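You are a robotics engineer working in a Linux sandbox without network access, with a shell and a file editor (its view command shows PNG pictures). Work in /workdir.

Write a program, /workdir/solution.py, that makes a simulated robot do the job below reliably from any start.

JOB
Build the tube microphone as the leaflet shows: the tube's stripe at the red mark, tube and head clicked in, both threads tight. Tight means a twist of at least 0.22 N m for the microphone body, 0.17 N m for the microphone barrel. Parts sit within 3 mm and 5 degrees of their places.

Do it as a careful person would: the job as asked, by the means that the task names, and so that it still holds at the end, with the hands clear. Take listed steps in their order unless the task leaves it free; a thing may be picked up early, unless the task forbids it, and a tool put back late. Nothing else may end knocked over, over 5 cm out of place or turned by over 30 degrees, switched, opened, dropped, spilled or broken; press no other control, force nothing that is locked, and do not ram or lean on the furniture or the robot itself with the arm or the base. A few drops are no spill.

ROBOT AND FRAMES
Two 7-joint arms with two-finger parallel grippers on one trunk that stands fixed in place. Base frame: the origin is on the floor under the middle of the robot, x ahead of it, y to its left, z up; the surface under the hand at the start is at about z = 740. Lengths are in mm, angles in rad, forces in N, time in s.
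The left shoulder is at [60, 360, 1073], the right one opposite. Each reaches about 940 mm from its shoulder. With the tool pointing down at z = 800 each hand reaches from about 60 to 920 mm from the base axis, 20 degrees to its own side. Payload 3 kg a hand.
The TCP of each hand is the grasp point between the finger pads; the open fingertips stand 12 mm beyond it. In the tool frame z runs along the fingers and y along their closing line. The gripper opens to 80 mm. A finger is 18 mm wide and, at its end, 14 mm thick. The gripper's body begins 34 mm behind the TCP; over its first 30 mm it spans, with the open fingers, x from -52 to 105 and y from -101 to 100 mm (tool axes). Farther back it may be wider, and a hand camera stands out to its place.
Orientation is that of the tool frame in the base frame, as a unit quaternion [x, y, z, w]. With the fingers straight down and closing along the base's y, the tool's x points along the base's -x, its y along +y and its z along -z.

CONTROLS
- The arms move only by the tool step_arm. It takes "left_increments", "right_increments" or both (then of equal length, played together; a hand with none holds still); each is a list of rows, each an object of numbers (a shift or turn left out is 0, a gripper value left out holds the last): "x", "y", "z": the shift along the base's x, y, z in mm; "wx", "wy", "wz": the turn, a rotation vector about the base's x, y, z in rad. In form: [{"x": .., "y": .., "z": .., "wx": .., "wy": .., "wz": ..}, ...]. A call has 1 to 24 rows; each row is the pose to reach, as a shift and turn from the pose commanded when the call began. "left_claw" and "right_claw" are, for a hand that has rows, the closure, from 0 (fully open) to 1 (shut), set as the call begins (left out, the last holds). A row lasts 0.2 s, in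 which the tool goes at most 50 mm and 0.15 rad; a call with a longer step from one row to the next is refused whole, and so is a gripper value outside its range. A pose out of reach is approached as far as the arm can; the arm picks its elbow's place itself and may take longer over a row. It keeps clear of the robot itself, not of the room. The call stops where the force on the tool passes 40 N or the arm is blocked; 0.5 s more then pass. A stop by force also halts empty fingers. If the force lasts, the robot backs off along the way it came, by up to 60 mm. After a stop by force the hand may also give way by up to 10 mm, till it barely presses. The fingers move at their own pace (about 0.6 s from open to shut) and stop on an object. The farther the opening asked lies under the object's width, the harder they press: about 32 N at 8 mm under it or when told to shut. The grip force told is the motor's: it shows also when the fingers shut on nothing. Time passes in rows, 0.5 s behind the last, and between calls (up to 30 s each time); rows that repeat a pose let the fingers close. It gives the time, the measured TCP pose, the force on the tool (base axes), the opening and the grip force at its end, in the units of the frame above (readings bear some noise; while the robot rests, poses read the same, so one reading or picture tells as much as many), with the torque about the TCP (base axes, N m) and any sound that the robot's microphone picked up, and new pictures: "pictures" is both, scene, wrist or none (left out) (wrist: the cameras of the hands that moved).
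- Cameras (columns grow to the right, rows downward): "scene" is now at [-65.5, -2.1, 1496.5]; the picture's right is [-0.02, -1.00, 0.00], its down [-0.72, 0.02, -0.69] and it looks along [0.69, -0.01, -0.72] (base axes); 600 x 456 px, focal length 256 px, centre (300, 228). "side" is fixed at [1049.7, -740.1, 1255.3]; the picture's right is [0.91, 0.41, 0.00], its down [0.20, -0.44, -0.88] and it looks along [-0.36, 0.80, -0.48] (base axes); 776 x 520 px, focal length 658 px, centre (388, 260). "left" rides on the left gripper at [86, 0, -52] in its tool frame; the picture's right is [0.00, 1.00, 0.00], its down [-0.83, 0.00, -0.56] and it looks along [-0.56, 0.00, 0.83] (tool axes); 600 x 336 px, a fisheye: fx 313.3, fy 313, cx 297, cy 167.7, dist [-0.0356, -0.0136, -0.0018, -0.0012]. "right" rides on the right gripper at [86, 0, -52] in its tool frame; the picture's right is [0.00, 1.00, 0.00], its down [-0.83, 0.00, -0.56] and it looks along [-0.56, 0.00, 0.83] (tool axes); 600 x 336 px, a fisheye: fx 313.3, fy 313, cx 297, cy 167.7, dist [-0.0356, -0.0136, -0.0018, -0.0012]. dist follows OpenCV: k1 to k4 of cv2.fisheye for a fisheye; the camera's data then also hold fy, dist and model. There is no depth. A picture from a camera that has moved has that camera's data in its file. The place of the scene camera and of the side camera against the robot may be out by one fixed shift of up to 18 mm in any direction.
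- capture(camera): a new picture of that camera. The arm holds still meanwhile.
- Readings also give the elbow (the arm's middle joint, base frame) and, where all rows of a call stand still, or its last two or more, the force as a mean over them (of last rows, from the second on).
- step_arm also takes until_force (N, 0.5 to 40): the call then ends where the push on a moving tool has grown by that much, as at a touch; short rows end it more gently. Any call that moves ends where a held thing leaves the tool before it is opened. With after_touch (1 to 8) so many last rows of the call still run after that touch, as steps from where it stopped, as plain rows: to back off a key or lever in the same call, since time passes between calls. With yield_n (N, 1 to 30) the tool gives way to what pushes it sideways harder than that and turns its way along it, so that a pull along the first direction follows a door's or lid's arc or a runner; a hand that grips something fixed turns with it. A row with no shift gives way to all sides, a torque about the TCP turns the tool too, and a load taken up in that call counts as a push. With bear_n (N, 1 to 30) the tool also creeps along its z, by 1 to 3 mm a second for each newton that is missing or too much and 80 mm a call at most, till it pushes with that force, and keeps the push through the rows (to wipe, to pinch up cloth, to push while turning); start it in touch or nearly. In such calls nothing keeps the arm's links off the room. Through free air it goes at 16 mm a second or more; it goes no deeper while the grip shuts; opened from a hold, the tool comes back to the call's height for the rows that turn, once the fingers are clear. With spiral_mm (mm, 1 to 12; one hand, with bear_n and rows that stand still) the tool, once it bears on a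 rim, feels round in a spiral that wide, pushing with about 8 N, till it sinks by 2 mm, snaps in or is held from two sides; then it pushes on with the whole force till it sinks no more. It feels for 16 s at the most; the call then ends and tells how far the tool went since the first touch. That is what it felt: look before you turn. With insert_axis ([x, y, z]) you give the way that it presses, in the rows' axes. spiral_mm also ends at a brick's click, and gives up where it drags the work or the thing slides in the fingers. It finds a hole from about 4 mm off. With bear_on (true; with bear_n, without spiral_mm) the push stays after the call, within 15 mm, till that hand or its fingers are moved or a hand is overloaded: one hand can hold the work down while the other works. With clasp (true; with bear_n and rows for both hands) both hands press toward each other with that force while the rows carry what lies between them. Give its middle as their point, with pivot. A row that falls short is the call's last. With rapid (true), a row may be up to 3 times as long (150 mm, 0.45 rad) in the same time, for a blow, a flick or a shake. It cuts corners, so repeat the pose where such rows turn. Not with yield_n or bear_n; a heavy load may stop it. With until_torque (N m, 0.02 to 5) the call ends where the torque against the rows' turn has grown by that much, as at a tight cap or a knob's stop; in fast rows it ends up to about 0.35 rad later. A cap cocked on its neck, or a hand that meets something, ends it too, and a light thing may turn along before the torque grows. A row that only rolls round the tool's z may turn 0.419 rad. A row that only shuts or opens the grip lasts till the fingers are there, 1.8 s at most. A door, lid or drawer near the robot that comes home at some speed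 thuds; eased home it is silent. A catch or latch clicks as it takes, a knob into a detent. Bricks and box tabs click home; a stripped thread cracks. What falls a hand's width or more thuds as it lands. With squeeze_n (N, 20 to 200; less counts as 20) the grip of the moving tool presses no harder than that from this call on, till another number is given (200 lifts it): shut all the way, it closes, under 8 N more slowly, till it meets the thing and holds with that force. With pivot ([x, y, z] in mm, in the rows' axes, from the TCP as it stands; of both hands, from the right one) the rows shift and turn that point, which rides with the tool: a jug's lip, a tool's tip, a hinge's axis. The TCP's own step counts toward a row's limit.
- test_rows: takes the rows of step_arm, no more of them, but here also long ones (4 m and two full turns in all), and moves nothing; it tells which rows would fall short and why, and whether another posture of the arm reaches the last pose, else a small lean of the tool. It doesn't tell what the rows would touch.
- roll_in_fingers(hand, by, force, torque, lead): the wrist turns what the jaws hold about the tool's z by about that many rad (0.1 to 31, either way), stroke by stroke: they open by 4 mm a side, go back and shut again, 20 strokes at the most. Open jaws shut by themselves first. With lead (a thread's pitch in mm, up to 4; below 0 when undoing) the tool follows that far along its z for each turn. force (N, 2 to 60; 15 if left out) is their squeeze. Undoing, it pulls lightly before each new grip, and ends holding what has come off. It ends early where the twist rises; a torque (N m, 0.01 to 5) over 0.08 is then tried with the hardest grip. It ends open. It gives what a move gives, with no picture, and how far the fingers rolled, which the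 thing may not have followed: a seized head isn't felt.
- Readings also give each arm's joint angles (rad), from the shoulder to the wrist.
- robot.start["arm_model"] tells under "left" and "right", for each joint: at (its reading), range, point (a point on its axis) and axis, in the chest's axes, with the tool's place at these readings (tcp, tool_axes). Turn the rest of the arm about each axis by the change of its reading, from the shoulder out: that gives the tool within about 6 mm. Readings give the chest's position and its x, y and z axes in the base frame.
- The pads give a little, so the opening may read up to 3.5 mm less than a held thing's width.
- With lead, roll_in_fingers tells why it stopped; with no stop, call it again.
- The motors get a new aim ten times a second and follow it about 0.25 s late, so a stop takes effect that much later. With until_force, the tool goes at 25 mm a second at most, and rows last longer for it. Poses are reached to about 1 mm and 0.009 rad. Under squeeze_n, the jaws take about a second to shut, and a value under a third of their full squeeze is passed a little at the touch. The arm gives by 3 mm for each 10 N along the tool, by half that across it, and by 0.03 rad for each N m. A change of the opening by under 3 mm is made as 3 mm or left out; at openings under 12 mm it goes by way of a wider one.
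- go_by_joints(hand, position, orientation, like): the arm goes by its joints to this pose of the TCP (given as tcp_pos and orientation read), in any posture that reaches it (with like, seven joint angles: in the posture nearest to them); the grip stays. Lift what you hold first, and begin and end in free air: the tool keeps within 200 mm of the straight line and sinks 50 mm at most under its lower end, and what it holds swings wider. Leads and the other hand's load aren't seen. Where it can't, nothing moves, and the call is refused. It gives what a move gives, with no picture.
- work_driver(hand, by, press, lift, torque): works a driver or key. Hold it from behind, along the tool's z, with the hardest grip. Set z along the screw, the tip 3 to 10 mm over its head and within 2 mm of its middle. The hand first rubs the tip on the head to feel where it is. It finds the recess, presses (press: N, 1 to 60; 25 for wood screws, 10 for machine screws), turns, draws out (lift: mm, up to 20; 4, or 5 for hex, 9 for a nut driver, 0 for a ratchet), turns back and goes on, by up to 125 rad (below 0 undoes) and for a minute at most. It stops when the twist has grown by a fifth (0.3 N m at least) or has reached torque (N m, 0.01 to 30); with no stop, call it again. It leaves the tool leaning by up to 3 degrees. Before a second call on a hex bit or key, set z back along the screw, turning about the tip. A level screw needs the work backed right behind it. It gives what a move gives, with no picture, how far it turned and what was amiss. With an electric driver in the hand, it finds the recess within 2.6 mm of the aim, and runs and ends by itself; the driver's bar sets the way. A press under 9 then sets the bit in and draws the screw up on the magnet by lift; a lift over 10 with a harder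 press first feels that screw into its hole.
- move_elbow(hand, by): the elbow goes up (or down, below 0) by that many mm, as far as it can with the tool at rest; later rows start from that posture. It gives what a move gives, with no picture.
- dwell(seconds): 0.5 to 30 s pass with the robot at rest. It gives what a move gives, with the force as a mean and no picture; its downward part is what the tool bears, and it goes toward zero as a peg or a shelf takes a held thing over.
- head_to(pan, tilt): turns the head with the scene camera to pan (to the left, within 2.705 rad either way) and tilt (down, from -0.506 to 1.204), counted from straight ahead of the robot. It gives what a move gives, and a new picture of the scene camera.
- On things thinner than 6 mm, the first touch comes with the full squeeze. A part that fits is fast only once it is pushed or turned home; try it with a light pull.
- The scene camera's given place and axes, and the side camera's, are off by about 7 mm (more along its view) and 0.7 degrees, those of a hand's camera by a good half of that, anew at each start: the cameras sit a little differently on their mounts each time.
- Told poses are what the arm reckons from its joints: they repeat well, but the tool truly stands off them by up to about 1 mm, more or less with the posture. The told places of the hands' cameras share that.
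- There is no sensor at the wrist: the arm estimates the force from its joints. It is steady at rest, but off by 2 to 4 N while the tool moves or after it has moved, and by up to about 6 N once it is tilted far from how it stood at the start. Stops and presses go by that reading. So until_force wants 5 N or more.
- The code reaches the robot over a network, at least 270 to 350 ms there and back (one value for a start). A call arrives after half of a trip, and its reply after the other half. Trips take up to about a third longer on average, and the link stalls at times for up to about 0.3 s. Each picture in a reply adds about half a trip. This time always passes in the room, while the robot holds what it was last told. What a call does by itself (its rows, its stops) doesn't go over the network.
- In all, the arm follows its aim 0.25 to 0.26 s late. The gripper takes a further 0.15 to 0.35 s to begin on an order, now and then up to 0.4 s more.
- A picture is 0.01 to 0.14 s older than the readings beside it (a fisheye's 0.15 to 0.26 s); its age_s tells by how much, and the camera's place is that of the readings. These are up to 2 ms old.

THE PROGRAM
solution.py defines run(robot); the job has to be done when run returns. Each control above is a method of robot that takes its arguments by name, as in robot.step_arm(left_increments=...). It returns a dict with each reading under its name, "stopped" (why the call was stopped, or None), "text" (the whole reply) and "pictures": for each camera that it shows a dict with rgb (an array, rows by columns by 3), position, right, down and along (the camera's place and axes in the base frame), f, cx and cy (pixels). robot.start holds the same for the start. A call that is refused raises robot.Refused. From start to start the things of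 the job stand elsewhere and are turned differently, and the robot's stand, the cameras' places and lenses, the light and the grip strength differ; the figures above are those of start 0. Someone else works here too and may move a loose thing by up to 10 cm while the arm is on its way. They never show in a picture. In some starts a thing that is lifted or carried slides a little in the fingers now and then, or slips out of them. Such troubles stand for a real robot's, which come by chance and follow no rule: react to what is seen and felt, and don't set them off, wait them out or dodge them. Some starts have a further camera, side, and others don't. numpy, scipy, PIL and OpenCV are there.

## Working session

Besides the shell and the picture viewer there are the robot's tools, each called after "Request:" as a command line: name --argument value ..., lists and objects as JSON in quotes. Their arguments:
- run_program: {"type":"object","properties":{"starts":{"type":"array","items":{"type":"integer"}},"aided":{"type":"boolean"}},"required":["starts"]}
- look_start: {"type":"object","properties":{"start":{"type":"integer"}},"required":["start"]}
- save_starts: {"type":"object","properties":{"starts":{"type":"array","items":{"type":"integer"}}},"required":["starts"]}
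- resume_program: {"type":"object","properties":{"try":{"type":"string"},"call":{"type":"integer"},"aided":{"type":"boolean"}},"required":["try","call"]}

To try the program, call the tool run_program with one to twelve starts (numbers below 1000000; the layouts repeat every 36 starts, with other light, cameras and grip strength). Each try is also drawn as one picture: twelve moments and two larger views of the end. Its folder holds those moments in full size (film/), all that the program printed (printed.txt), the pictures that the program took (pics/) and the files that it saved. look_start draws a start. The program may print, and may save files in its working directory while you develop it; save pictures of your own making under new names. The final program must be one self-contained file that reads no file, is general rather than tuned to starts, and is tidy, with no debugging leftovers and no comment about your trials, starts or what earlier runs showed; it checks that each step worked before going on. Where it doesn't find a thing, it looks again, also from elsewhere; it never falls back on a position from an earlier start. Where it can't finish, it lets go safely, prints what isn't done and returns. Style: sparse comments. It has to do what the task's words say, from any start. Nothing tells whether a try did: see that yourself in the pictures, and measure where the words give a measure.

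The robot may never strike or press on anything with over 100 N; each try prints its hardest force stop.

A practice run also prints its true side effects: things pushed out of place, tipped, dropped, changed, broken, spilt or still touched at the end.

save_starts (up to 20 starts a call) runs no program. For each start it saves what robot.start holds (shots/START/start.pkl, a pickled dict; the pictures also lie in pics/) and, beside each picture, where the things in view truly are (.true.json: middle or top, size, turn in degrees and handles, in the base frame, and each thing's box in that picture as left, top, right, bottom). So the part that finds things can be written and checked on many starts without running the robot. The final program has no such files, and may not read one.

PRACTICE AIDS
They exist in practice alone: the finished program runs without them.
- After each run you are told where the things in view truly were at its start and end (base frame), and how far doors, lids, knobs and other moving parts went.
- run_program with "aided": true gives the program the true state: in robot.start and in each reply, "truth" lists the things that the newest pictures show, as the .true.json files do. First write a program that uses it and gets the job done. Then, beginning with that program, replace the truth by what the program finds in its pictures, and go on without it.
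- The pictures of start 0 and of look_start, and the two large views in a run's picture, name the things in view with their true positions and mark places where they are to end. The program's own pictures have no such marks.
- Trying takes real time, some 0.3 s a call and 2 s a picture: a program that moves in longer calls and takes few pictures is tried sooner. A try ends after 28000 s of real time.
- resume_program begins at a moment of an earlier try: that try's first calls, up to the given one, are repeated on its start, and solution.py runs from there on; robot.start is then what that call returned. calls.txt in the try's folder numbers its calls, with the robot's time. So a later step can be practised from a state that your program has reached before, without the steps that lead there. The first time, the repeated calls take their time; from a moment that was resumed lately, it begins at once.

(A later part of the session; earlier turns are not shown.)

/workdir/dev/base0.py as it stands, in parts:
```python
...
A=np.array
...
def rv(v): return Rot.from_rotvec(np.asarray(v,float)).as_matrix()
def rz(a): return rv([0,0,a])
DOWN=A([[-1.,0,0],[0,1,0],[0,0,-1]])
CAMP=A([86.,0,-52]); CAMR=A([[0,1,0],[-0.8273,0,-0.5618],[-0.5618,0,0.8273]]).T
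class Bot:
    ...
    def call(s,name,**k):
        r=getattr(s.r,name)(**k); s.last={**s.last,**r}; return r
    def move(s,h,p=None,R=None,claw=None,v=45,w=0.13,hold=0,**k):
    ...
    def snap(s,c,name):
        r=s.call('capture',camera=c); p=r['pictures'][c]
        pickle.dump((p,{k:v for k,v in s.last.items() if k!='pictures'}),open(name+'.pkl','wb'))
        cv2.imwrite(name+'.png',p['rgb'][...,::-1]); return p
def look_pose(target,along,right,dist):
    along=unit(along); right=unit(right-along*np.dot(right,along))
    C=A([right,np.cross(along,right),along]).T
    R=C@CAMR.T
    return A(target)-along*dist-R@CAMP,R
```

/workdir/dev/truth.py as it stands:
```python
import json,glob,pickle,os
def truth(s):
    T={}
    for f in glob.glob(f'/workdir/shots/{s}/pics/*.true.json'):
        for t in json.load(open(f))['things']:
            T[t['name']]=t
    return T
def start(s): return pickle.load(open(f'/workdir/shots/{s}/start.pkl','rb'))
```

Request:
run_program --starts '[12]' --aided true

```text
start 12: the program ran to its end; ended at 20 s after 16 calls; force stops 0; side effects: none; picture: runs/004_start12/film.png
truly, at the start (base frame, mm): microphone foot middle [409.0, -155.0, 762.0], turned 91.0 degrees; shock washer middle [547.0, 39.0, 747.0], turned 56.0 degrees; tube damper ring middle [656.0, -123.0, 746.0], turned 9.0 degrees; pop shield middle [660.0, -332.0, 852.0], turned -90.0 degrees; microphone body middle [358.0, 128.0, 764.0], turned 18.0 degrees; microphone tube middle [550.0, -166.0, 756.0], turned -51.0 degrees; microphone barrel middle [617.0, 146.0, 766.0], turned -71.0 degrees; capsule head middle [597.0, -276.0, 765.0], turned -134.0 degrees; leaflet middle [881.0, 23.0, 873.0], turned -91.0 degrees
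truly, at the end (base frame, mm): microphone foot middle [409.0, -155.0, 762.0], turned 91.0 degrees; shock washer middle [547.0, 39.0, 747.0], turned 56.0 degrees; tube damper ring middle [656.0, -123.0, 746.0], turned 9.0 degrees; pop shield middle [660.0, -332.0, 852.0], turned -90.0 degrees; microphone body middle [358.0, 128.0, 764.0], turned 18.0 degrees; microphone tube middle [550.0, -166.0, 756.0], turned -51.0 degrees; microphone barrel middle [617.0, 146.0, 766.0], turned -71.0 degrees; capsule head middle [597.0, -276.0, 765.0], turned -134.0 degrees; leaflet middle [881.0, 23.0, 873.0], turned -91.0 degrees
8, 0.717]
left_elbow: [243.8, 268.2, 1327.0]
right_tcp_pos: [499.8, -400.4, 1100.4]
right_orientation: [0.0, 1.0, 0.0, 0.001]
right_ft_force: [-0.8, 0.0, 1.6]
right_moment: [-0.01, -0.17, 0.01]
right_grip_width: 80.0
right_finger_force: 0.1
right_joint angles: [0.035, -0.346, -0.115, 2.358, -0.044, 1.126, -0.056]
right_elbow: [31.1, -371.1, 1397.9]
left joints allow a turn about the tool's z of: [4.712, -1.92]
chest position: [-0.1, 0.1, 1072.8]
chest axes: [[1.0, -0.0001, 0.0001], [0.0001, 1.0, -0.0001], [-0.0001, 0.0001, 1.0]]
head pan, tilt: [-0.072, 0.845]
2.815810203552246
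4.934360027313232
6.659728765487671
  stop None [ 854.7   19.1 1012.2] [ 856.26357901 -117.         1012.74575998]
8.276671409606934
  stop None [807.2 -82.1 942. ] [ 791.86357901 -117.          917.29575998]
10.250597476959229
11.807753801345825
13.32588529586792
{'stopped': None, 'text': 'left hand would fall short: row 2 (row 2: the arm is stretched; short by 786.0 mm and 0.0 rad; no clear posture reaches the last pose from here)', 'left hand would fall short': 'row 2 (row 2: the arm is stretched; short by 786.0 mm and 0.0 rad; no clear posture reaches the last pose from here)', 'truth': [{'name': 'microphone foot', 'centre': [409.0, -155.0, 762.0], 'size': [170.0, 110.0, 45.0], 'yaw': 91.0, 'tilt': 0, 'foot_top_z': [740.0, 785.0]}, {'name': 'shock washer', 'centre': [547.0, 39.0, 747.0], 'size': [42.0, 42.0, 14.0], 'yaw': 56.0, 'tilt': 0, 'foot_top_z': [740.0, 754.0]}, {'name': 'tube damper ring', 'centre': [656.0, -123.0, 746.0], 'size': [38.0, 38.0, 12.0], 'yaw': 9.0, 'tilt': 0, 'foot_top_z': [740.0, 752.0]}, {'name': 'pop shield', 'centre': [660.0, -332.0, 852.0], 'size': [18.0, 80.0, 220.0], 'yaw': -90.0, 'tilt': 0, 'foot_top_z': [742.0, 962.0]}, {'name': 'microphone body', 'centre': [358.0, 128.0, 764.0], 'size': [52.0, 52.0, 48.0], 'yaw': 18.0, 'tilt': 0, 'foot_top_z': [740.0, 788.0]}, {'name': 'microphone tube', 'centre': [550.0, -166.0, 756.0], 'size': [33.0, 33.0, 72.0], 'yaw': -51.0, 'tilt': 96, 'foot_top_z': [732.0, 779.0]}, {'name': 'microphone barrel', 'centre': [617.0, 146.0, 766.0], 'size': [52.0, 52.0, 104.0], 'yaw': -71.0, 'tilt': 90, 'foot_top_z': [740.0, 792.0]}, {'name': 'capsule head', 'centre': [597.0, -276.0, 765.0], 'size': [50.0, 50.0, 71.0], 'yaw': -134.0, 'tilt': 90, 'foot_top_z': [740.0, 790.0]}, {'name': 'leaflet', 'centre': [881.0, 23.0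, 873.0], 'size': [420.0, 193.0, 265.0], 'yaw': -91.0, 'tilt': 0, 'foot_top_z': [740.0, 1005.0]}], 'pictures': {}}
```

```bash
cd /workdir; ls -R runs/004_start12 | head -60; head -c 1500 runs/004_start12/calls.txt; python3 -c "
import cv2,numpy as np
im=[cv2.resize(cv2.imread(f'runs/004_start12/leaf{i}.png'),None,fx=1.6,fy=1.6,interpolation=cv2.INTER_CUBIC) for i in (1,2,4,5,6,0)]
cv2.imwrite('/tmp/a.png',np.vstack([np.hstack(im[i:i+2]) for i in (0,2,4)]))"
```

```text
runs/004_start12:
calls.txt
film
film.png
leaf0.pkl
leaf0.png
leaf1.pkl
leaf1.png
leaf2.pkl
leaf2.png
leaf3.pkl
leaf3.png
leaf4.pkl
leaf4.png
leaf5.pkl
leaf5.png
leaf6.pkl
leaf6.png
pics
printed.txt
solution.py

runs/004_start12/film:
00_0s.png
01_0s.png
02_7s.png
03_7s.png
04_7s.png
05_12s.png
06_12s.png
07_17s.png
08_17s.png
09_17s.png
10_20s.png
11_20s.png

runs/004_start12/pics:
000_left.json
000_left.png
000_right.json
000_right.png
000_scene.json
000_scene.png
000_side.json
000_side.png
003_left.json
003_left.png
006_left.json
006_left.png
008_left.json
008_left.png
010_left.json
010_left.png
013_left.json
013_left.png
015_left.json
015_left.png
018_left.json
018_left.png
1 1.7 s step_arm
2 4.0 s step_arm
3 4.3 s capture
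4 7.1 s step_arm
5 7.4 s capture
6 9.4 s step_arm
7 9.7 s capture
8 11.8 s step_arm
9 12.1 s capture
10 14.7 s step_arm
11 15.1 s capture
12 16.9 s step_arm
13 17.2 s capture
14 19.0 s step_arm
15 19.3 s capture
16 19.8 s test_rows
```

View /tmp/a.png

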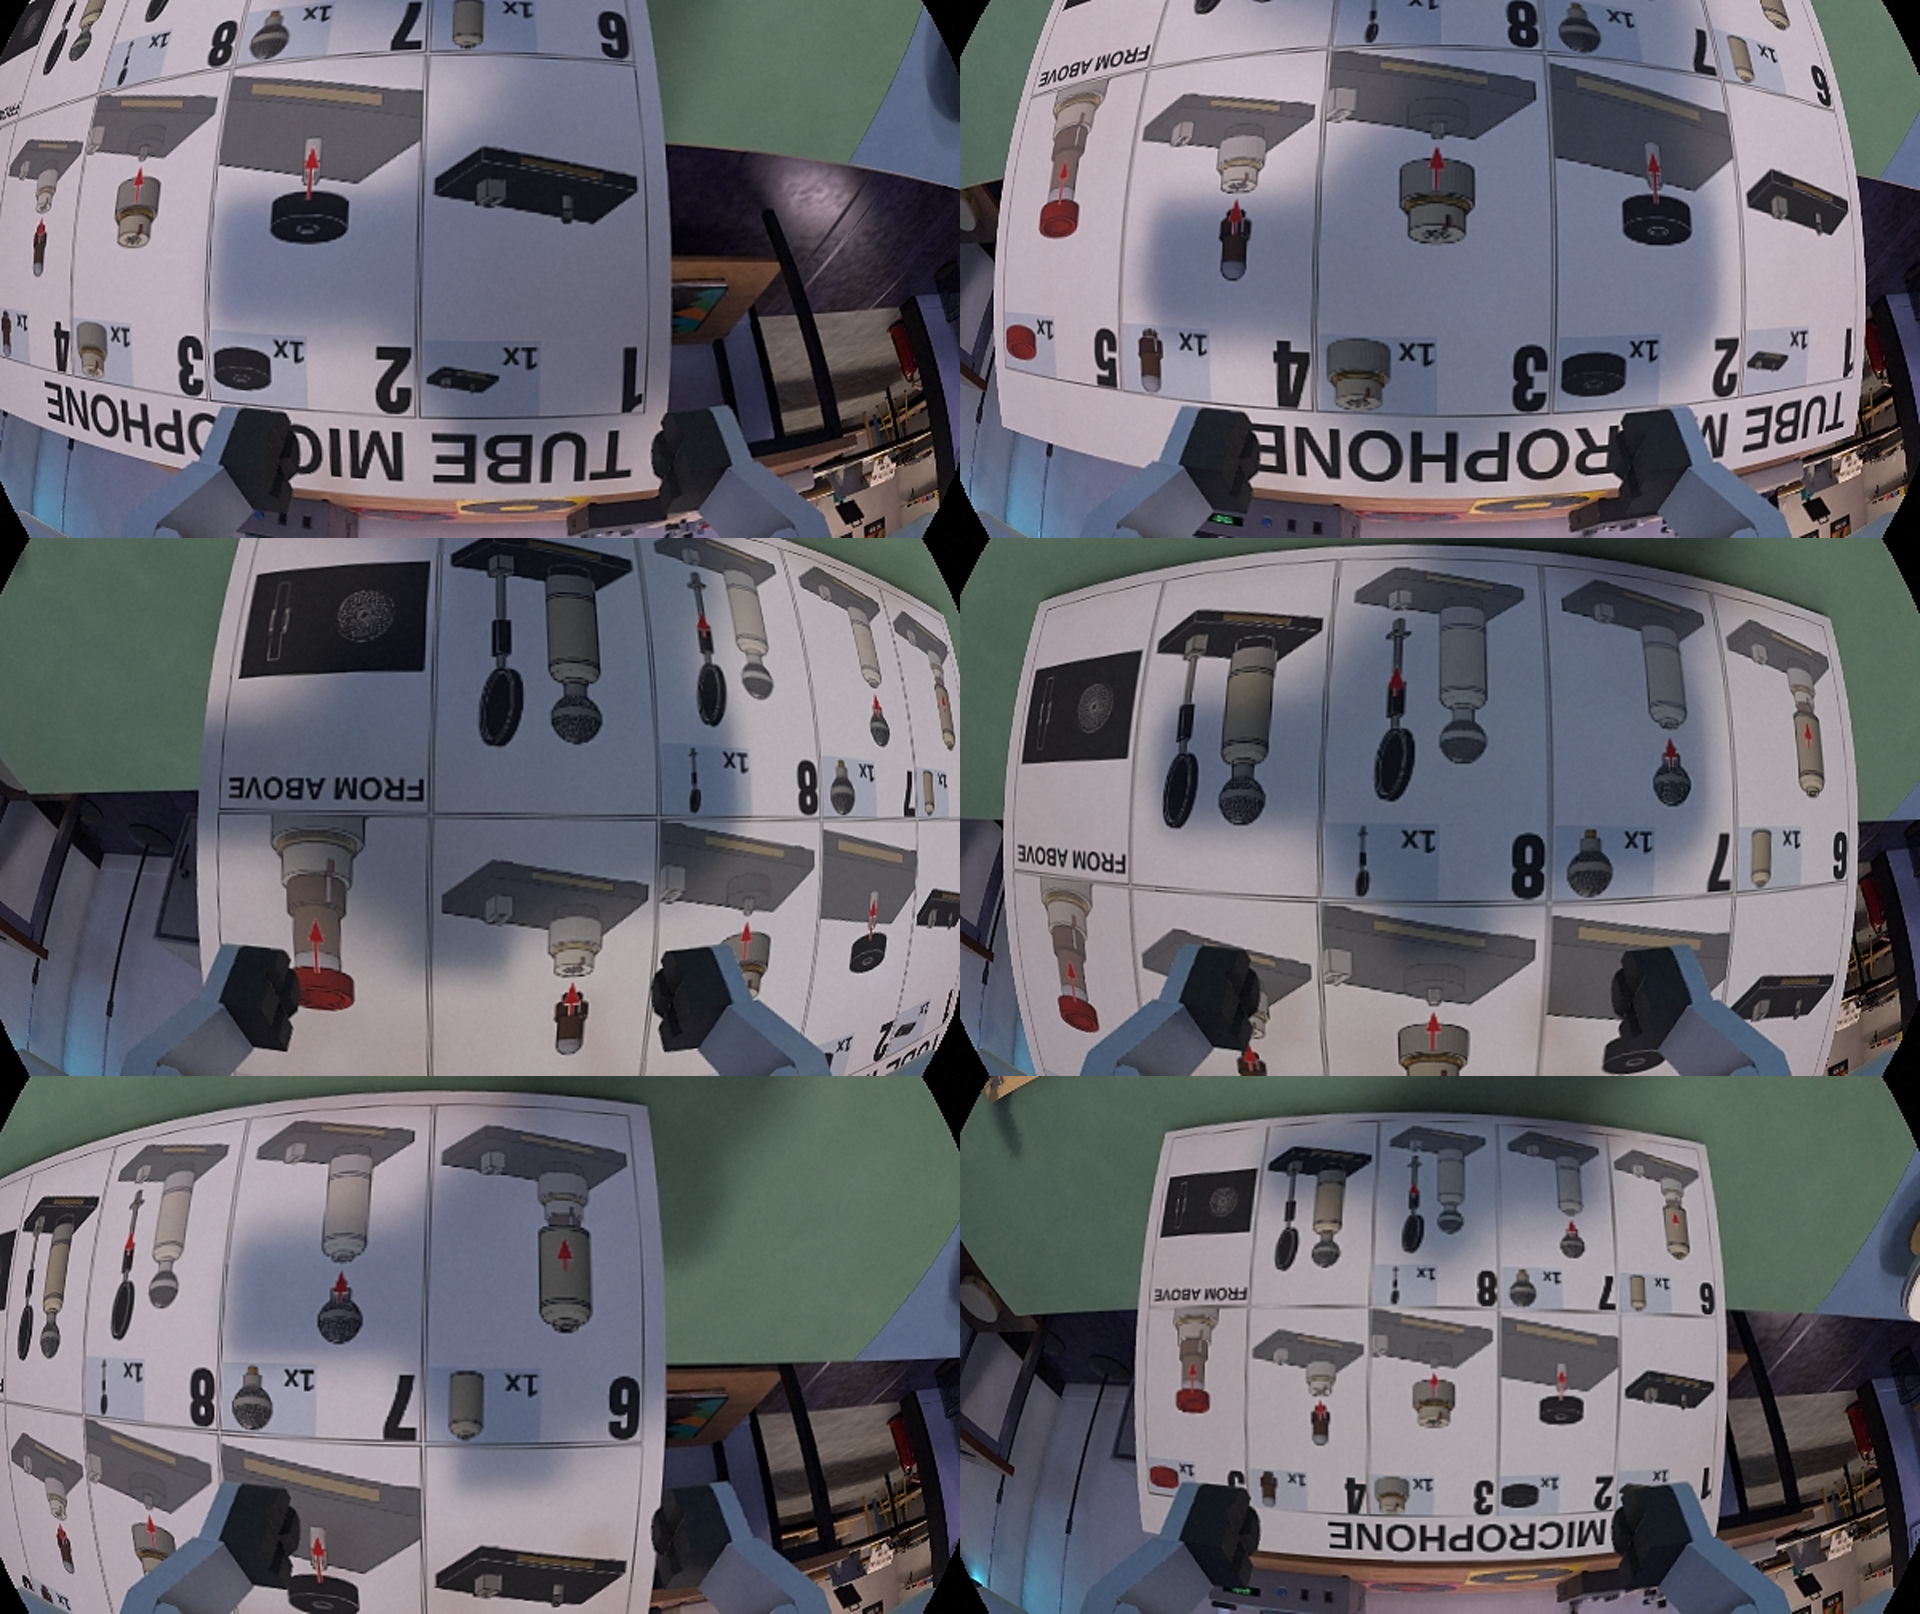

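```bash
cd /workdir; cat dev/base0.py > solution.py; cat >> solution.py <<'E'
def run(robot):
    b=Bot(robot)
    def tour(h,name,c,yaws,zt,tilt=0):
        c=A(c,float)
        for i,y in enumerate(yaws):
            R=rz(np.radians(y))@rv([0,-tilt,0])@DOWN
            al=R@CAMR[:,2]
            off=R@CAMP
            d=(zt+off[2]-c[2])/-al[2]
            p=c-al*d-off
            if i==0:
                p0,R0=b.cmd[h]
                b.move(h,[p0[0],p0[1],max(p0[2],900)]); b.move(h,[p[0],p[1],900],R)
            b.move(h,p,R,hold=1)
            b.snap(h,'%s%d'%(name,i))
    b.move('right',[450,-450,1100])
    tour('left','body',[358,128,770],[0,-80,-160,80],815)
    tour('left','washer',[547,39,750],[80,0,-80],790)
    tour('left','barrel',[617,146,766],[-161,-71,19,100],815)
    b.move('left',[450,350,1100],DOWN)
    b.move('right',[450,-150,1000])
    tour('right','foot',[409,-155,762],[0,80,160,-80],840)
    tour('right','ring',[656,-123,746],[-60,0,60],800)
    tour('right','tube',[550,-166,756],[130,40,-50,-100],810)
    tour('right','head',[597,-276,765],[0,-45,-100],815)
    p0,R0=b.cmd['right']; b.move('right',[500,-200,1000])
    tour('right','rack',[660,-260,760],[0,-60],1000)
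    p,R=look_pose([660,-332,850],[1,0,-0.6],A([0,1,0.]),260); b.move('right',[450,-300,1020],DOWN); b.move('right',p,R); b.snap('right','pop0')
    p,R=look_pose([660,-300,770],[1,0,-0.9],A([0,1,0.]),200); b.move('right',p,R); b.snap('right','pop1')
E
```

```text
(no output)
```

Request:
run_program --starts '[12]'

```text
start 12: the program ran to its end; ended at 131 s after 79 calls; force stops 1, the hardest at 88 N; side effects: none; picture: runs/005_start12/film.png
truly, at the start (base frame, mm): microphone foot middle [409.0, -155.0, 762.0], turned 91.0 degrees; shock washer middle [547.0, 39.0, 747.0], turned 56.0 degrees; tube damper ring middle [656.0, -123.0, 746.0], turned 9.0 degrees; pop shield middle [660.0, -332.0, 852.0], turned -90.0 degrees; microphone body middle [358.0, 128.0, 764.0], turned 18.0 degrees; microphone tube middle [550.0, -166.0, 756.0], turned -51.0 degrees; microphone barrel middle [617.0, 146.0, 766.0], turned -71.0 degrees; capsule head middle [597.0, -276.0, 765.0], turned -134.0 degrees; leaflet middle [881.0, 23.0, 873.0], turned -91.0 degrees
truly, at the end (base frame, mm): microphone foot middle [409.0, -155.0, 762.0], turned 91.0 degrees; shock washer middle [547.0, 39.0, 747.0], turned 56.0 degrees; tube damper ring middle [656.0, -123.0, 746.0], turned 9.0 degrees; pop shield middle [660.0, -339.0, 852.0], turned -90.0 degrees; microphone body middle [358.0, 128.0, 764.0], turned 18.0 degrees; microphone tube middle [550.0, -166.0, 756.0], turned -51.0 degrees; microphone barrel middle [617.0, 146.0, 766.0], turned -71.0 degrees; capsule head middle [597.0, -276.0, 765.0], turned -134.0 degrees; leaflet middle [881.0, 23.0, 873.0], turned -91.0 degrees
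  stop None [552.5  61.5 790. ] [570.52496072  39.         790.        ]
  stop None [552.3  61.  790. ] [551.08506656  15.8324363  790.        ]
  stop None [ 483.5 -147.   900.3] [ 663.00894476 -135.13984843  900.        ]
  stop None [ 484.5 -147.   898.8] [ 663.00894476 -135.13984843  800.        ]
  stop None [ 484.5 -145.9  898.9] [ 670.01788952 -123.          800.        ]
  stop None [ 484.8 -145.   899. ] [ 663.00894476 -110.86015157  800.        ]
  stop stopped in row 3 (right hand): the force on the tool passed its limit at 88 N (the readings are from after the stop); the commanded pose is now the measured one [ 613.7 -276.5  856.8] [ 613.73419558 -276.          815.        ]
```

```bash
cd /workdir; cat > dev/mont.py <<'E'
import sys,cv2,numpy as np
def mont(ims,cols,out='/tmp/a.png',labels=None):
    h=max(i.shape[0] for i in ims); w=max(i.shape[1] for i in ims)
    rows=(len(ims)+cols-1)//cols
    M=np.zeros((rows*h,cols*w,3),np.uint8)
    for k,i in enumerate(ims):
        if i.ndim==2: i=np.dstack([i]*3)
        y,x=(k//cols)*h,(k%cols)*w
        M[y:y+i.shape[0],x:x+i.shape[1]]=i
        if labels: cv2.putText(M,str(labels[k]),(x+3,y+14),0,0.5,(0,255,255),1)
    cv2.imwrite(out,M)
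def crop(f,cx,cy,w,h,s):
    im=cv2.imread(f) if isinstance(f,str) else f
    im=cv2.getRectSubPix(im,(w,h),(cx,cy))
    return cv2.resize(im,None,fx=s,fy=s,interpolation=cv2.INTER_CUBIC)
E
python3 -c "
import sys; sys.path.insert(0,'dev')
from mont import *
n='body0 body1 body2 body3 tube0 tube1 tube2 tube3 head0 head1 head2 washer0'.split()
mont([crop(f'runs/005_start12/{k}.png',297,168,220,200,2) for k in n],4,labels=n)
n='barrel0 barrel1 barrel2 barrel3 foot0 foot1 foot2 foot3 rack0 rack1 pop0 pop1'.split()
mont([cv2.imread(f'runs/005_start12/{k}.png') for k in n],3,'/tmp/b.png',labels=n)
"
```

```text
(no output)
```

View /tmp/a.png

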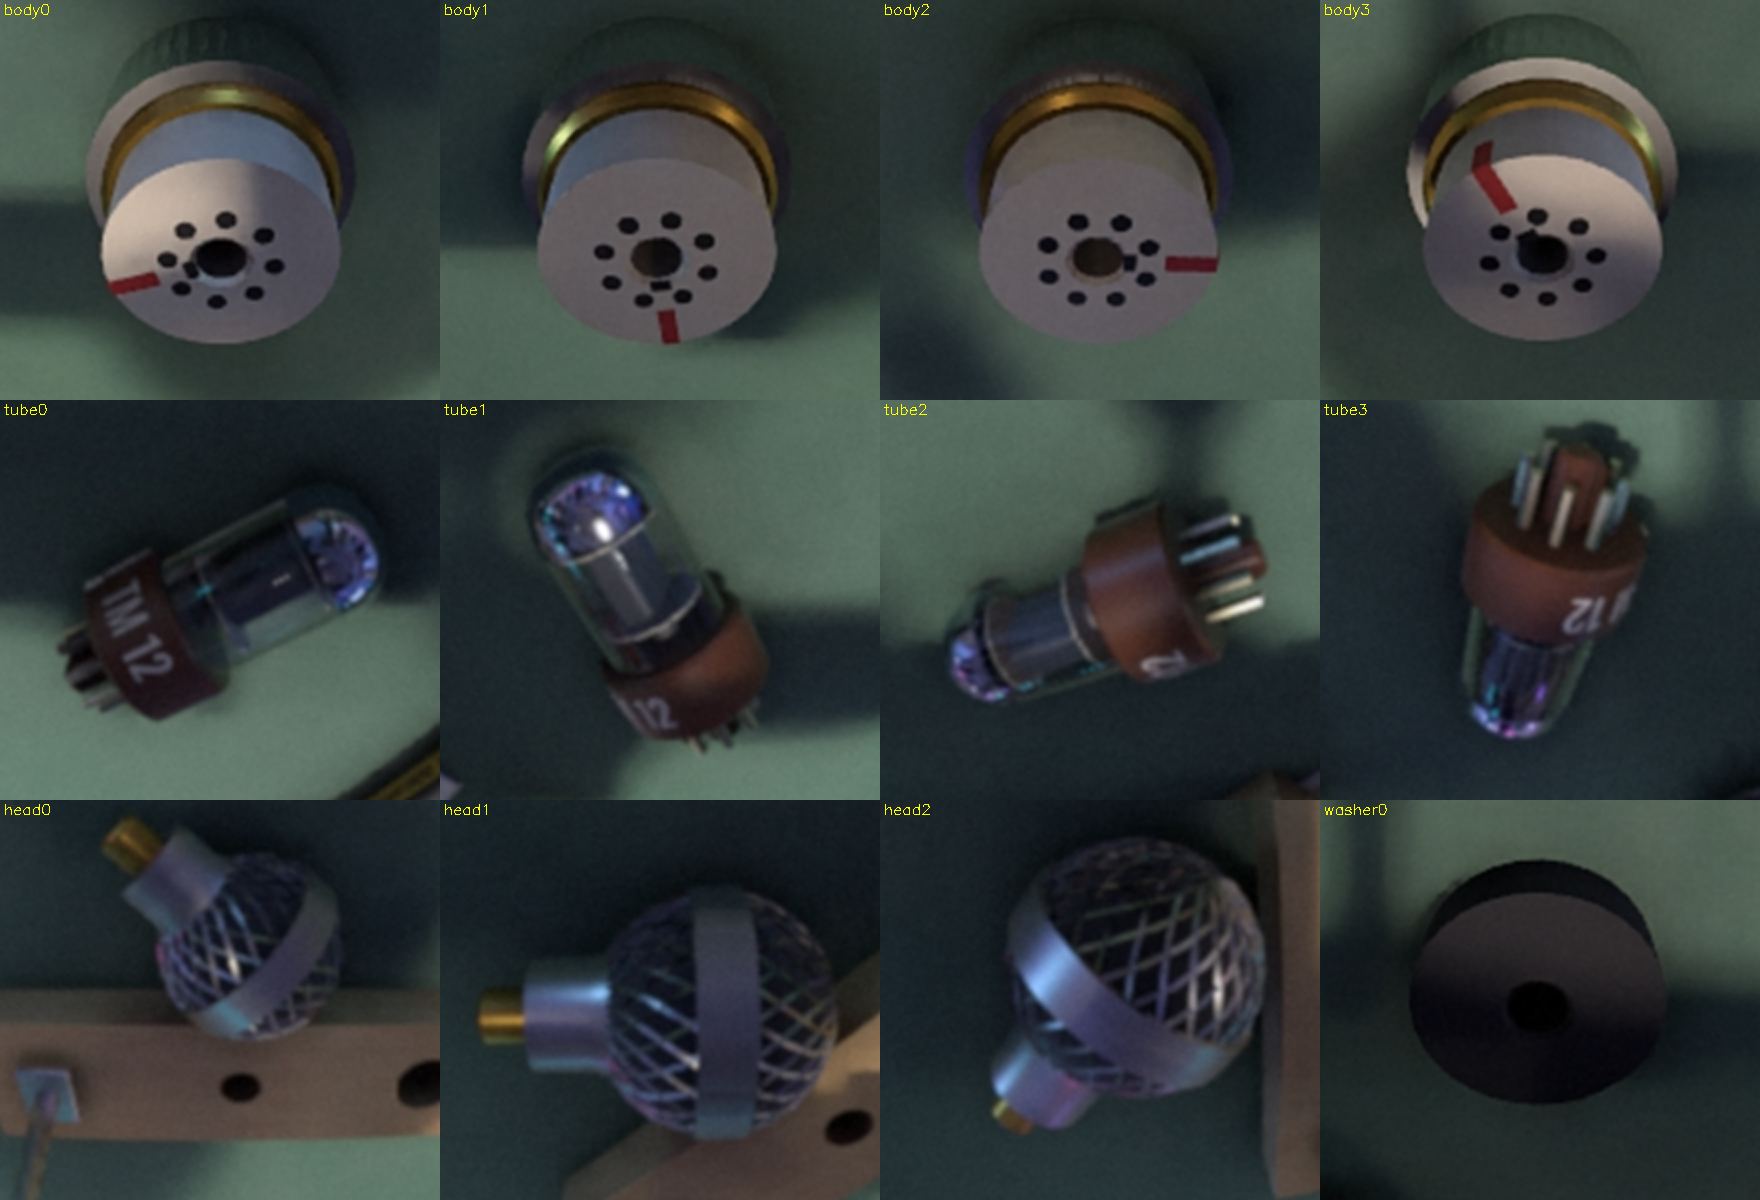

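View /tmp/b.png

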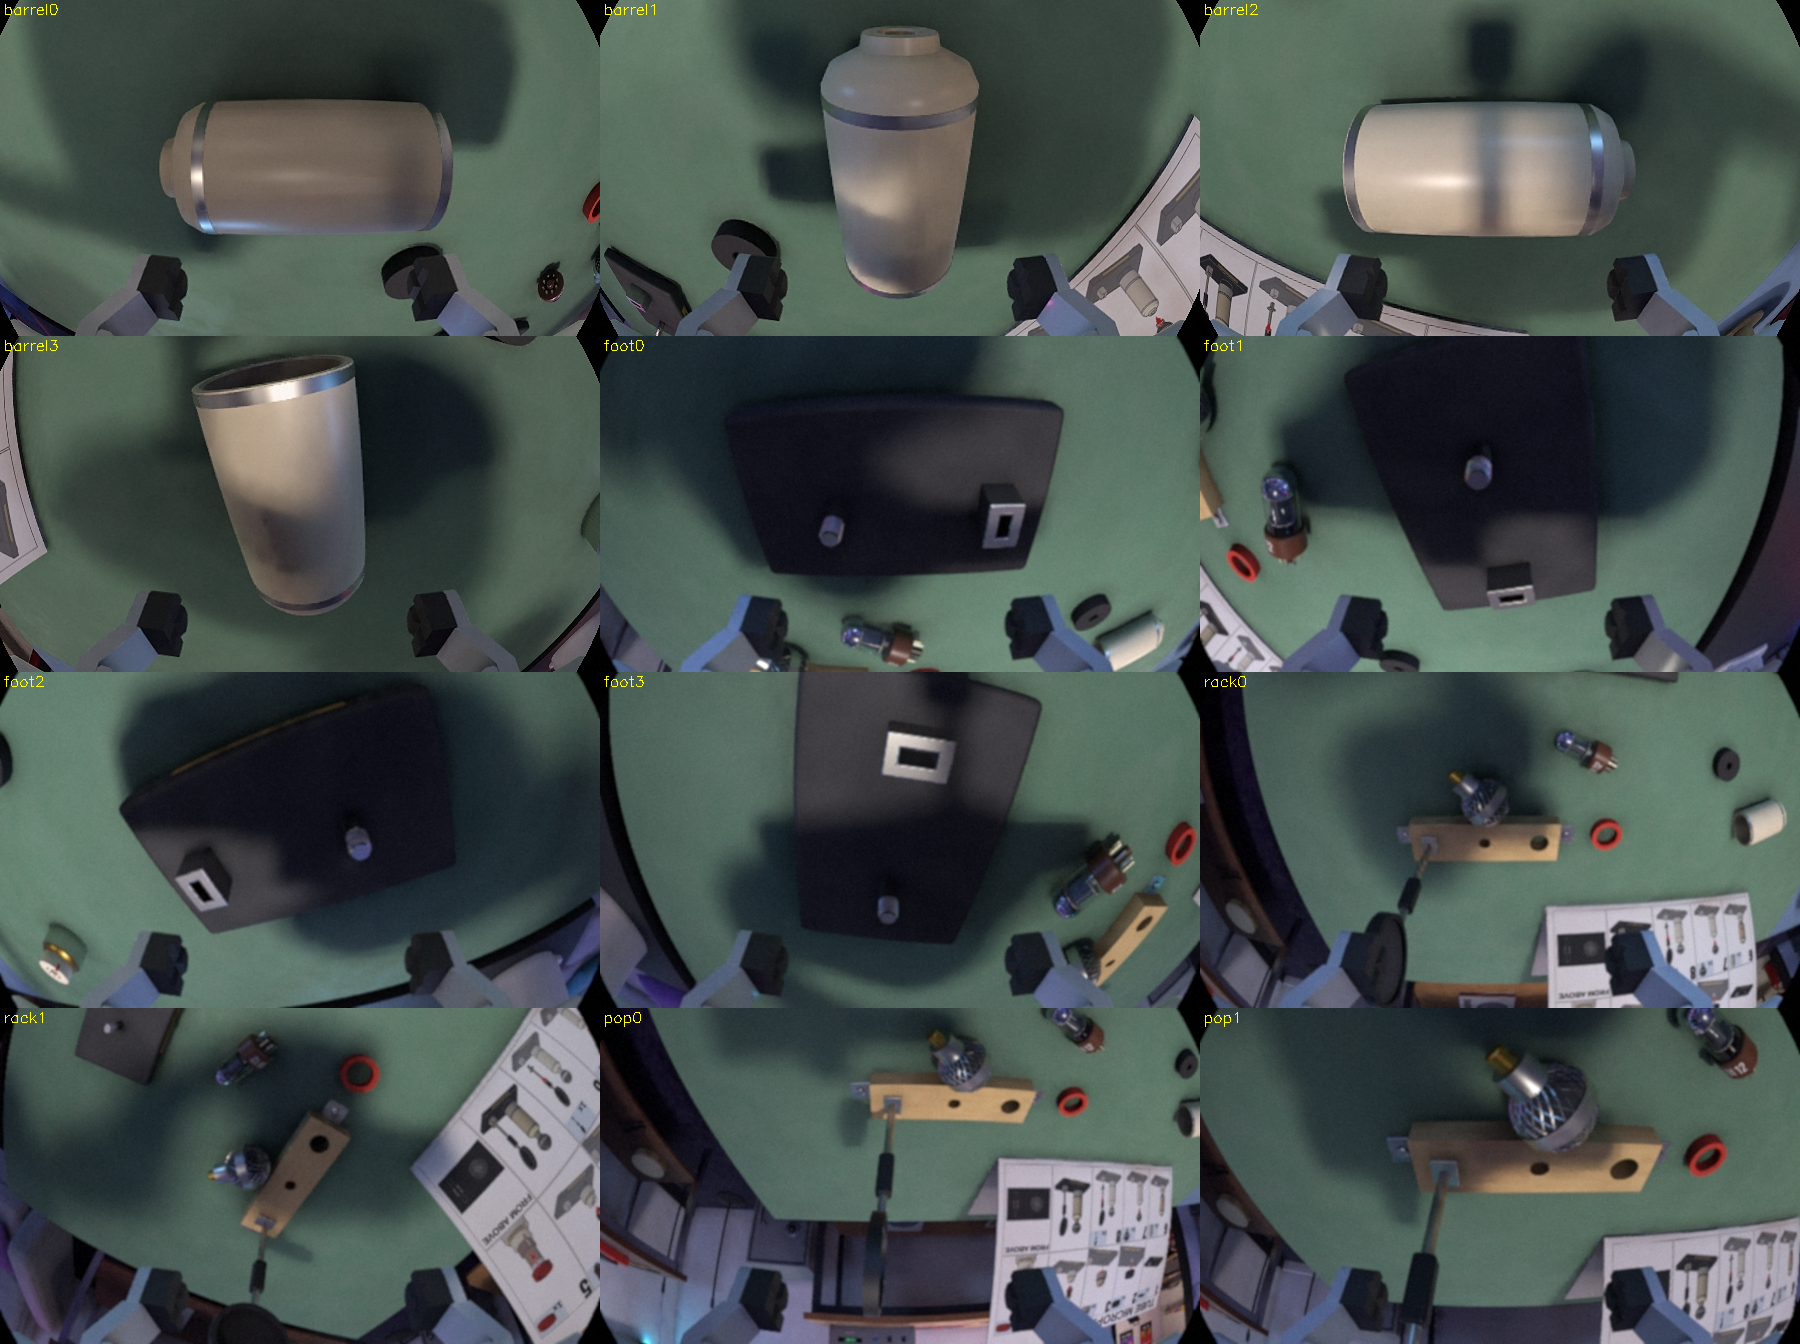

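```bash
cd /workdir; cat > /tmp/k.py <<'E'
import pickle,numpy as np
from scipy.spatial.transform import Rotation as Rot
np.set_printoptions(precision=1,suppress=True,linewidth=150)
import sys; sys.path.insert(0,'dev')
from truth import *
for s in (12,):
  m=start(s)['arm_model']
  for h in m:
    a=m[h]; P=np.array(a['point']); U=np.array(a['axis']); q=-np.array(a['at']); T=np.array(a['tcp']); R=np.array(a['tool_axes']).T
    for i in range(7):
        r=Rot.from_rotvec(U[i]/np.linalg.norm(U[i])*q[i]).as_matrix()
        o=P[i].copy(); P[i:]=(P[i:]-o)@r.T+o; U[i:]=U[i:]@r.T; T=r@(T-o)+o; R=r@R
    print(h,P.round(1).tolist(),U.round(3).tolist(),T,R.round(3).tolist())
for n in 'body0 body1 body2 body3 washer0 washer1 washer2 barrel0 barrel1 barrel2 barrel3 foot0 foot1 foot2 foot3 ring0 ring1 ring2 tube0 tube1 tube2 tube3 head0 rack0 pop0'.split():
    p,l=pickle.load(open(f'runs/005_start12/{n}.pkl','rb'))
    h='left' if n[:2] in('bo','wa','ba') else 'right'
    print(n,l[h+'_tcp_pos'],l[h+'_joint angles'],l[h+'_elbow'],l.get(h+' joints allow a turn about the tool\'s z of'))
print([k for k in l])
E
python3 /tmp/k.py; python3 -c "
import sys; sys.path.insert(0,'dev')
from mont import *
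import glob
f=sorted(glob.glob('runs/005_start12/film/*'));print(f, cv2.imread(f[0]).shape)
mont([cv2.imread(x) for x in (f[2],f[3],f[7],f[10])],2)"
```

```text
left [[60.0, 360.0, 0.0], [60.0, 360.0, 0.0], [60.0, 360.0, 316.0], [142.5, 360.0, 316.0], [60.0, 360.0, 700.0], [60.0, 360.0, 700.0], [-28.1, 360.0, 807.1]] [[0.0, 0.0, -1.0], [-0.0, 1.0, 0.0], [-0.0, 0.0, -1.0], [-0.0, 1.0, -0.0], [-0.0, 0.0, -1.0], [-0.0, 1.0, 0.0], [-0.0, 0.0, -1.0]] [-28.  360.  907.1] [[1.0, 0.0, 0.0], [-0.0, 1.0, -0.0], [-0.0, 0.0, 1.0]]
right [[60.0, -360.0, 0.0], [60.0, -360.0, 0.0], [60.0, -360.0, 316.0], [142.5, -360.0, 316.0], [60.0, -360.0, 699.9], [60.0, -360.0, 699.9], [-28.0, -360.1, 807.0]] [[0.0, 0.0, 1.0], [-0.0, 1.0, 0.0], [-0.0, -0.0, 1.0], [-0.0, 1.0, 0.0], [-0.0, -0.0, 1.0], [-0.0, 1.0, 0.0], [-0.0, -0.0, 1.0]] [ -28. -360.  907.] [[1.0, 0.0, -0.0], [-0.0, 1.0, -0.0], [0.0, 0.0, 1.0]]
body0 [378.0, 127.6, 814.9] [0.384, 0.157, 0.218, 2.733, -0.133, 0.257, 0.728] [173.0, 295.0, 1372.8] [5.061, -2.269]
body1 [362.0, 108.3, 815.0] [0.185, 0.171, 0.445, 2.73, -0.298, 0.267, -0.483] [179.0, 302.0, 1372.0] [3.665, -2.793]
body2 [339.3, 120.8, 815.1] [-0.108, 0.15, 0.714, 2.801, -0.424, 0.244, -1.784] [174.1, 318.0, 1376.1] [2.443, -4.189]
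body3 [362.0, 147.9, 815.4] [-0.737, 0.365, 1.136, 2.737, -0.962, 0.408, -3.595] [217.9, 402.0, 1356.2] [0.175, -6.283]
washer0 [550.9, 62.4, 789.8] [-0.567, 1.18, 1.18, 2.005, -1.346, 1.07, -3.585] [357.0, 459.0, 1165.0] [0.0, -6.283]
washer1 [552.5, 61.5, 790.0] [-0.639, 1.405, 1.319, 1.991, -1.52, 1.274, -3.643] [360.9, 483.9, 1104.9] [0.0, -5.76]
washer2 [552.3, 61.0, 790.0] [-0.637, 1.403, 1.318, 1.991, -1.52, 1.274, -3.641] [361.1, 482.9, 1105.0] [0.0, -5.76]
barrel0 [600.6, 140.6, 815.2] [-0.794, 1.389, 1.365, 1.974, -1.478, 1.312, -1.667] [337.0, 527.0, 1114.0] [1.92, -3.665]
barrel1 [622.4, 129.0, 814.5] [-0.719, 1.36, 1.332, 1.881, -1.433, 1.283, -0.124] [348.0, 506.0, 1120.2] [3.491, -3.491]
barrel2 [633.0, 151.3, 815.3] [-0.74, 1.29, 1.286, 1.881, -1.377, 1.22, 1.398] [342.0, 509.9, 1138.1] [4.887, -0.698]
barrel3 [614.1, 163.0, 815.7] [0.358, 0.52, -0.016, 2.068, 0.021, 0.555, 2.073] [275.0, 280.9, 1305.9] [6.283, -0.524]
foot0 [406.7, -155.0, 840.4] [0.237, 0.086, 0.283, 2.717, -0.072, 0.342, 0.585] [158.0, -313.0, 1381.0] [1.571, -4.887]
foot1 [408.5, -157.6, 840.0] [0.105, 0.091, 0.4, 2.714, -0.105, 0.347, -0.796] [161.2, -317.0, 1381.0] [2.967, -3.491]
foot2 [411.3, -155.8, 840.1] [-0.038, 0.105, 0.532, 2.705, -0.169, 0.349, -2.145] [165.0, -321.8, 1380.0] [4.363, -2.094]
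foot3 [409.1, -153.1, 840.0] [-0.942, 0.541, 1.311, 2.623, -1.018, 0.628, -3.644] [230.9, -459.9, 1333.1] [6.283, 0.0]
ring0 [484.5, -147.0, 898.8] [-1.004, 1.716, 1.689, 2.356, -1.595, 1.761, -3.646] [298.2, -581.1, 1037.1] [5.585, 0.0]
ring1 [484.5, -145.9, 898.9] [-1.0, 1.716, 1.689, 2.354, -1.595, 1.761, -3.644] [299.1, -580.0, 1036.9] [5.585, 0.0]
ring2 [484.8, -145.0, 899.0] [-0.997, 1.714, 1.689, 2.353, -1.595, 1.759, -3.643] [299.0, -578.9, 1037.1] [5.585, 0.0]
tube0 [540.6, -155.5, 809.4] [-0.92, 1.349, 1.356, 2.189, -1.506, 1.269, -1.031] [312.9, -559.0, 1125.9] [3.142, -2.443]
tube1 [560.7, -157.5, 809.2] [-0.888, 1.318, 1.335, 2.131, -1.475, 1.239, 0.503] [318.1, -550.0, 1132.9] [1.571, -4.014]
tube2 [558.9, -176.7, 809.7] [-0.925, 1.258, 1.312, 2.161, -1.44, 1.189, 2.042] [309.0, -557.0, 1149.9] [0.0, -5.585]
tube3 [547.8, -180.3, 810.1] [0.396, 0.396, -0.038, 2.321, 0.038, 0.424, 2.072] [244.0, -287.0, 1332.9] [0.698, -6.283]
head0 [613.7, -276.5, 856.8] [0.138, 0.368, 0.012, 2.187, -0.024, 0.586, 0.176] [249.1, -333.0, 1338.1] [2.618, -4.538]
rack0 [547.5, -260.0, 1000.9] [0.162, -0.058, 0.037, 2.33, 0.017, 0.874, 0.185] [123.1, -347.2, 1392.9] [1.745, -3.84]
pop0 [536.5, -331.5, 973.0] [0.122, -0.166, -0.08, 2.714, -0.136, 0.169, 0.162] [89.1, -363.1, 1397.9] [2.793, -4.538]
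['stopped', 'text', 'time_s', 'left_tcp_pos', 'left_orientation', 'left_ft_force', 'left_moment', 'left_grip_width', 'left_finger_force', 'left_joint angles', 'left_elbow', 'right_tcp_pos', 'right_orientation', 'right_ft_force', 'right_moment', 'right_grip_width', 'right_finger_force', 'right_joint angles', 'right_elbow', 'chest position', 'chest axes', 'head pan, tilt', 'arm_model', "right joints allow a turn about the tool's z of", 'left_mean force', 'right_mean force', "left joints allow a turn about the tool's z of", 'taken', 'left hand out of reach, approached as far as the arm can', 'right hand out of reach, approached as far as the arm can', 'stops so far', 'stopped in row 3 (right hand)']
['runs/005_start12/film/00_0s.png', 'runs/005_start12/film/01_10s.png', 'runs/005_start12/film/02_24s.png', 'runs/005_start12/film/03_29s.png', 'runs/005_start12/film/04_43s.png', 'runs/005_start12/film/05_57s.png', 'runs/005_start12/film/06_71s.png', 'runs/005_start12/film/07_85s.png', 'runs/005_start12/film/08_98s.png', 'runs/005_start12/film/09_103s.png', 'runs/005_start12/film/10_118s.png', 'runs/005_start12/film/11_131s.png'] (400, 640, 3)
```

View /tmp/a.png

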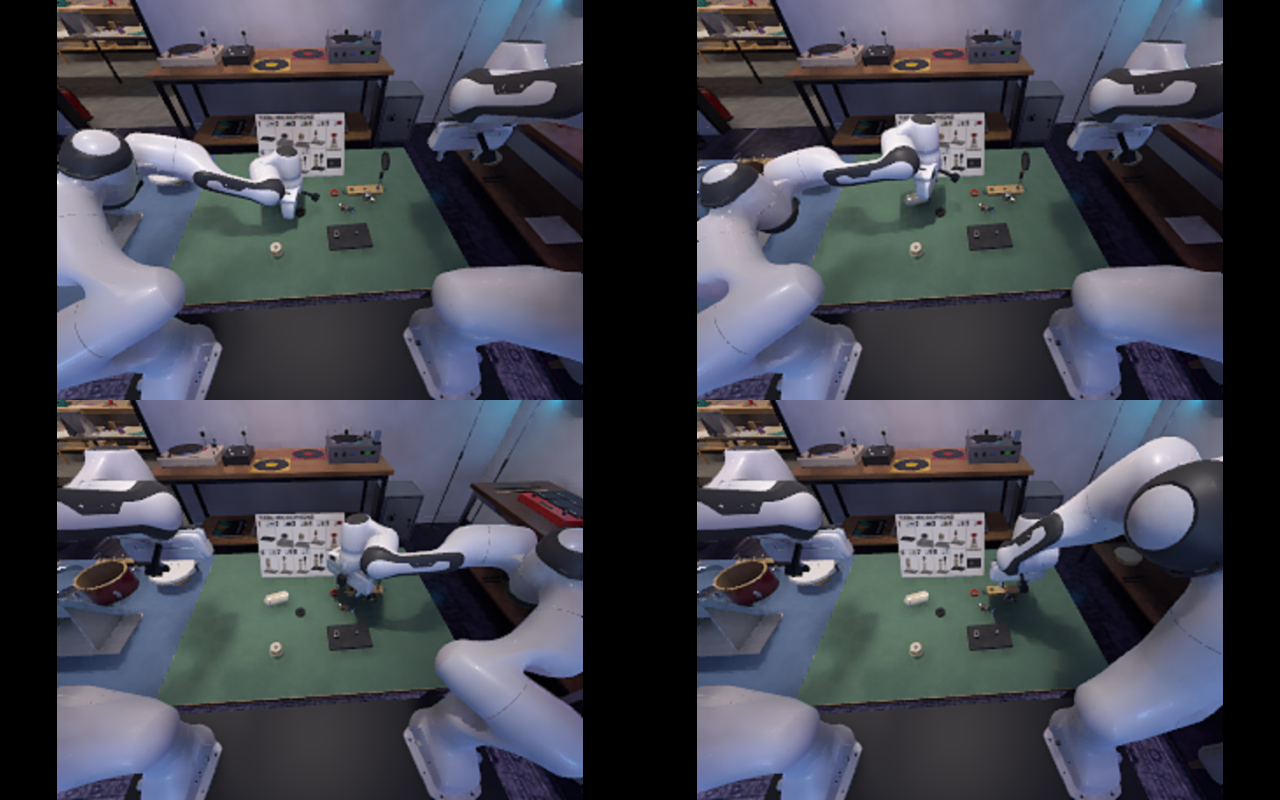

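```bash
cd /workdir; cat dev/base0.py > solution.py; cat >> solution.py <<'E'
def run(robot):
    b=Bot(robot)
    def gj(h,p,R,like=None):
        t=b.last['time_s']
        k=dict(hand=h,position=[float(x) for x in p],orientation=Rot.from_matrix(R).as_quat().tolist())
        if like is not None: k['like']=list(like)
        try:
            r=b.call('go_by_joints',**k)
        except robot.Refused as e:
            print('refused',e); return
        b.cmd[h]=(A(p,float),R)
        print(r['stopped'],round(r['time_s']-t,1),r[h+'_tcp_pos'],r[h+'_joint angles'],like,[k for k in r if 'left_' not in k and 'right_' not in k])
        return r
    b.move('left',[500,350,1050])
    b.move('right',[520,-100,950])
    p,R=look_pose([520,-100,1020],[0,-1,0],A([-1,0,0.]),330)
    gj('left',p,R)
    for i,y in enumerate([0,90,180]):
        b.move('right',None,rz(np.radians(y))@DOWN,w=0.3 if i else 0.13)
        b.snap('left','hand%d'%i); b.snap('side','side%d'%i)
    b.move('right',None,None,claw=1,hold=4); b.move('right',None,rz(np.radians(90))@DOWN,w=0.3)
    b.snap('left','hand3')
    r=gj('right',[520,-100,950],DOWN,[0.5,0.1,0,2.3,0,0.7,0.5]); print(r['text'][:300])
    gj('right',[520,-100,950],DOWN,[-0.5,0.5,1.0,2.3,-0.6,0.7,0.5])
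    gj('right',[520,-100,950],rz(3.3)@DOWN,[0.5,0.1,0,2.3,0,0.7,-2.8])
    gj('right',[520,-100,950],rz(-1.0)@DOWN,[0.5,0.1,0,2.3,0,0.7,1.5])
    gj('right',[520,-400,1050],DOWN,[0,0.1,0,2.3,0,0.7,0])
    gj('right',[520,-400,1050],DOWN,[0,0.1,0,2.3,0,0.7,0])
    r=b.move('right',[520,-400,1040],claw=0.5,hold=2); print(r['text'][:200], r['right_grip_width'])
E
```

```text
(no output)
```

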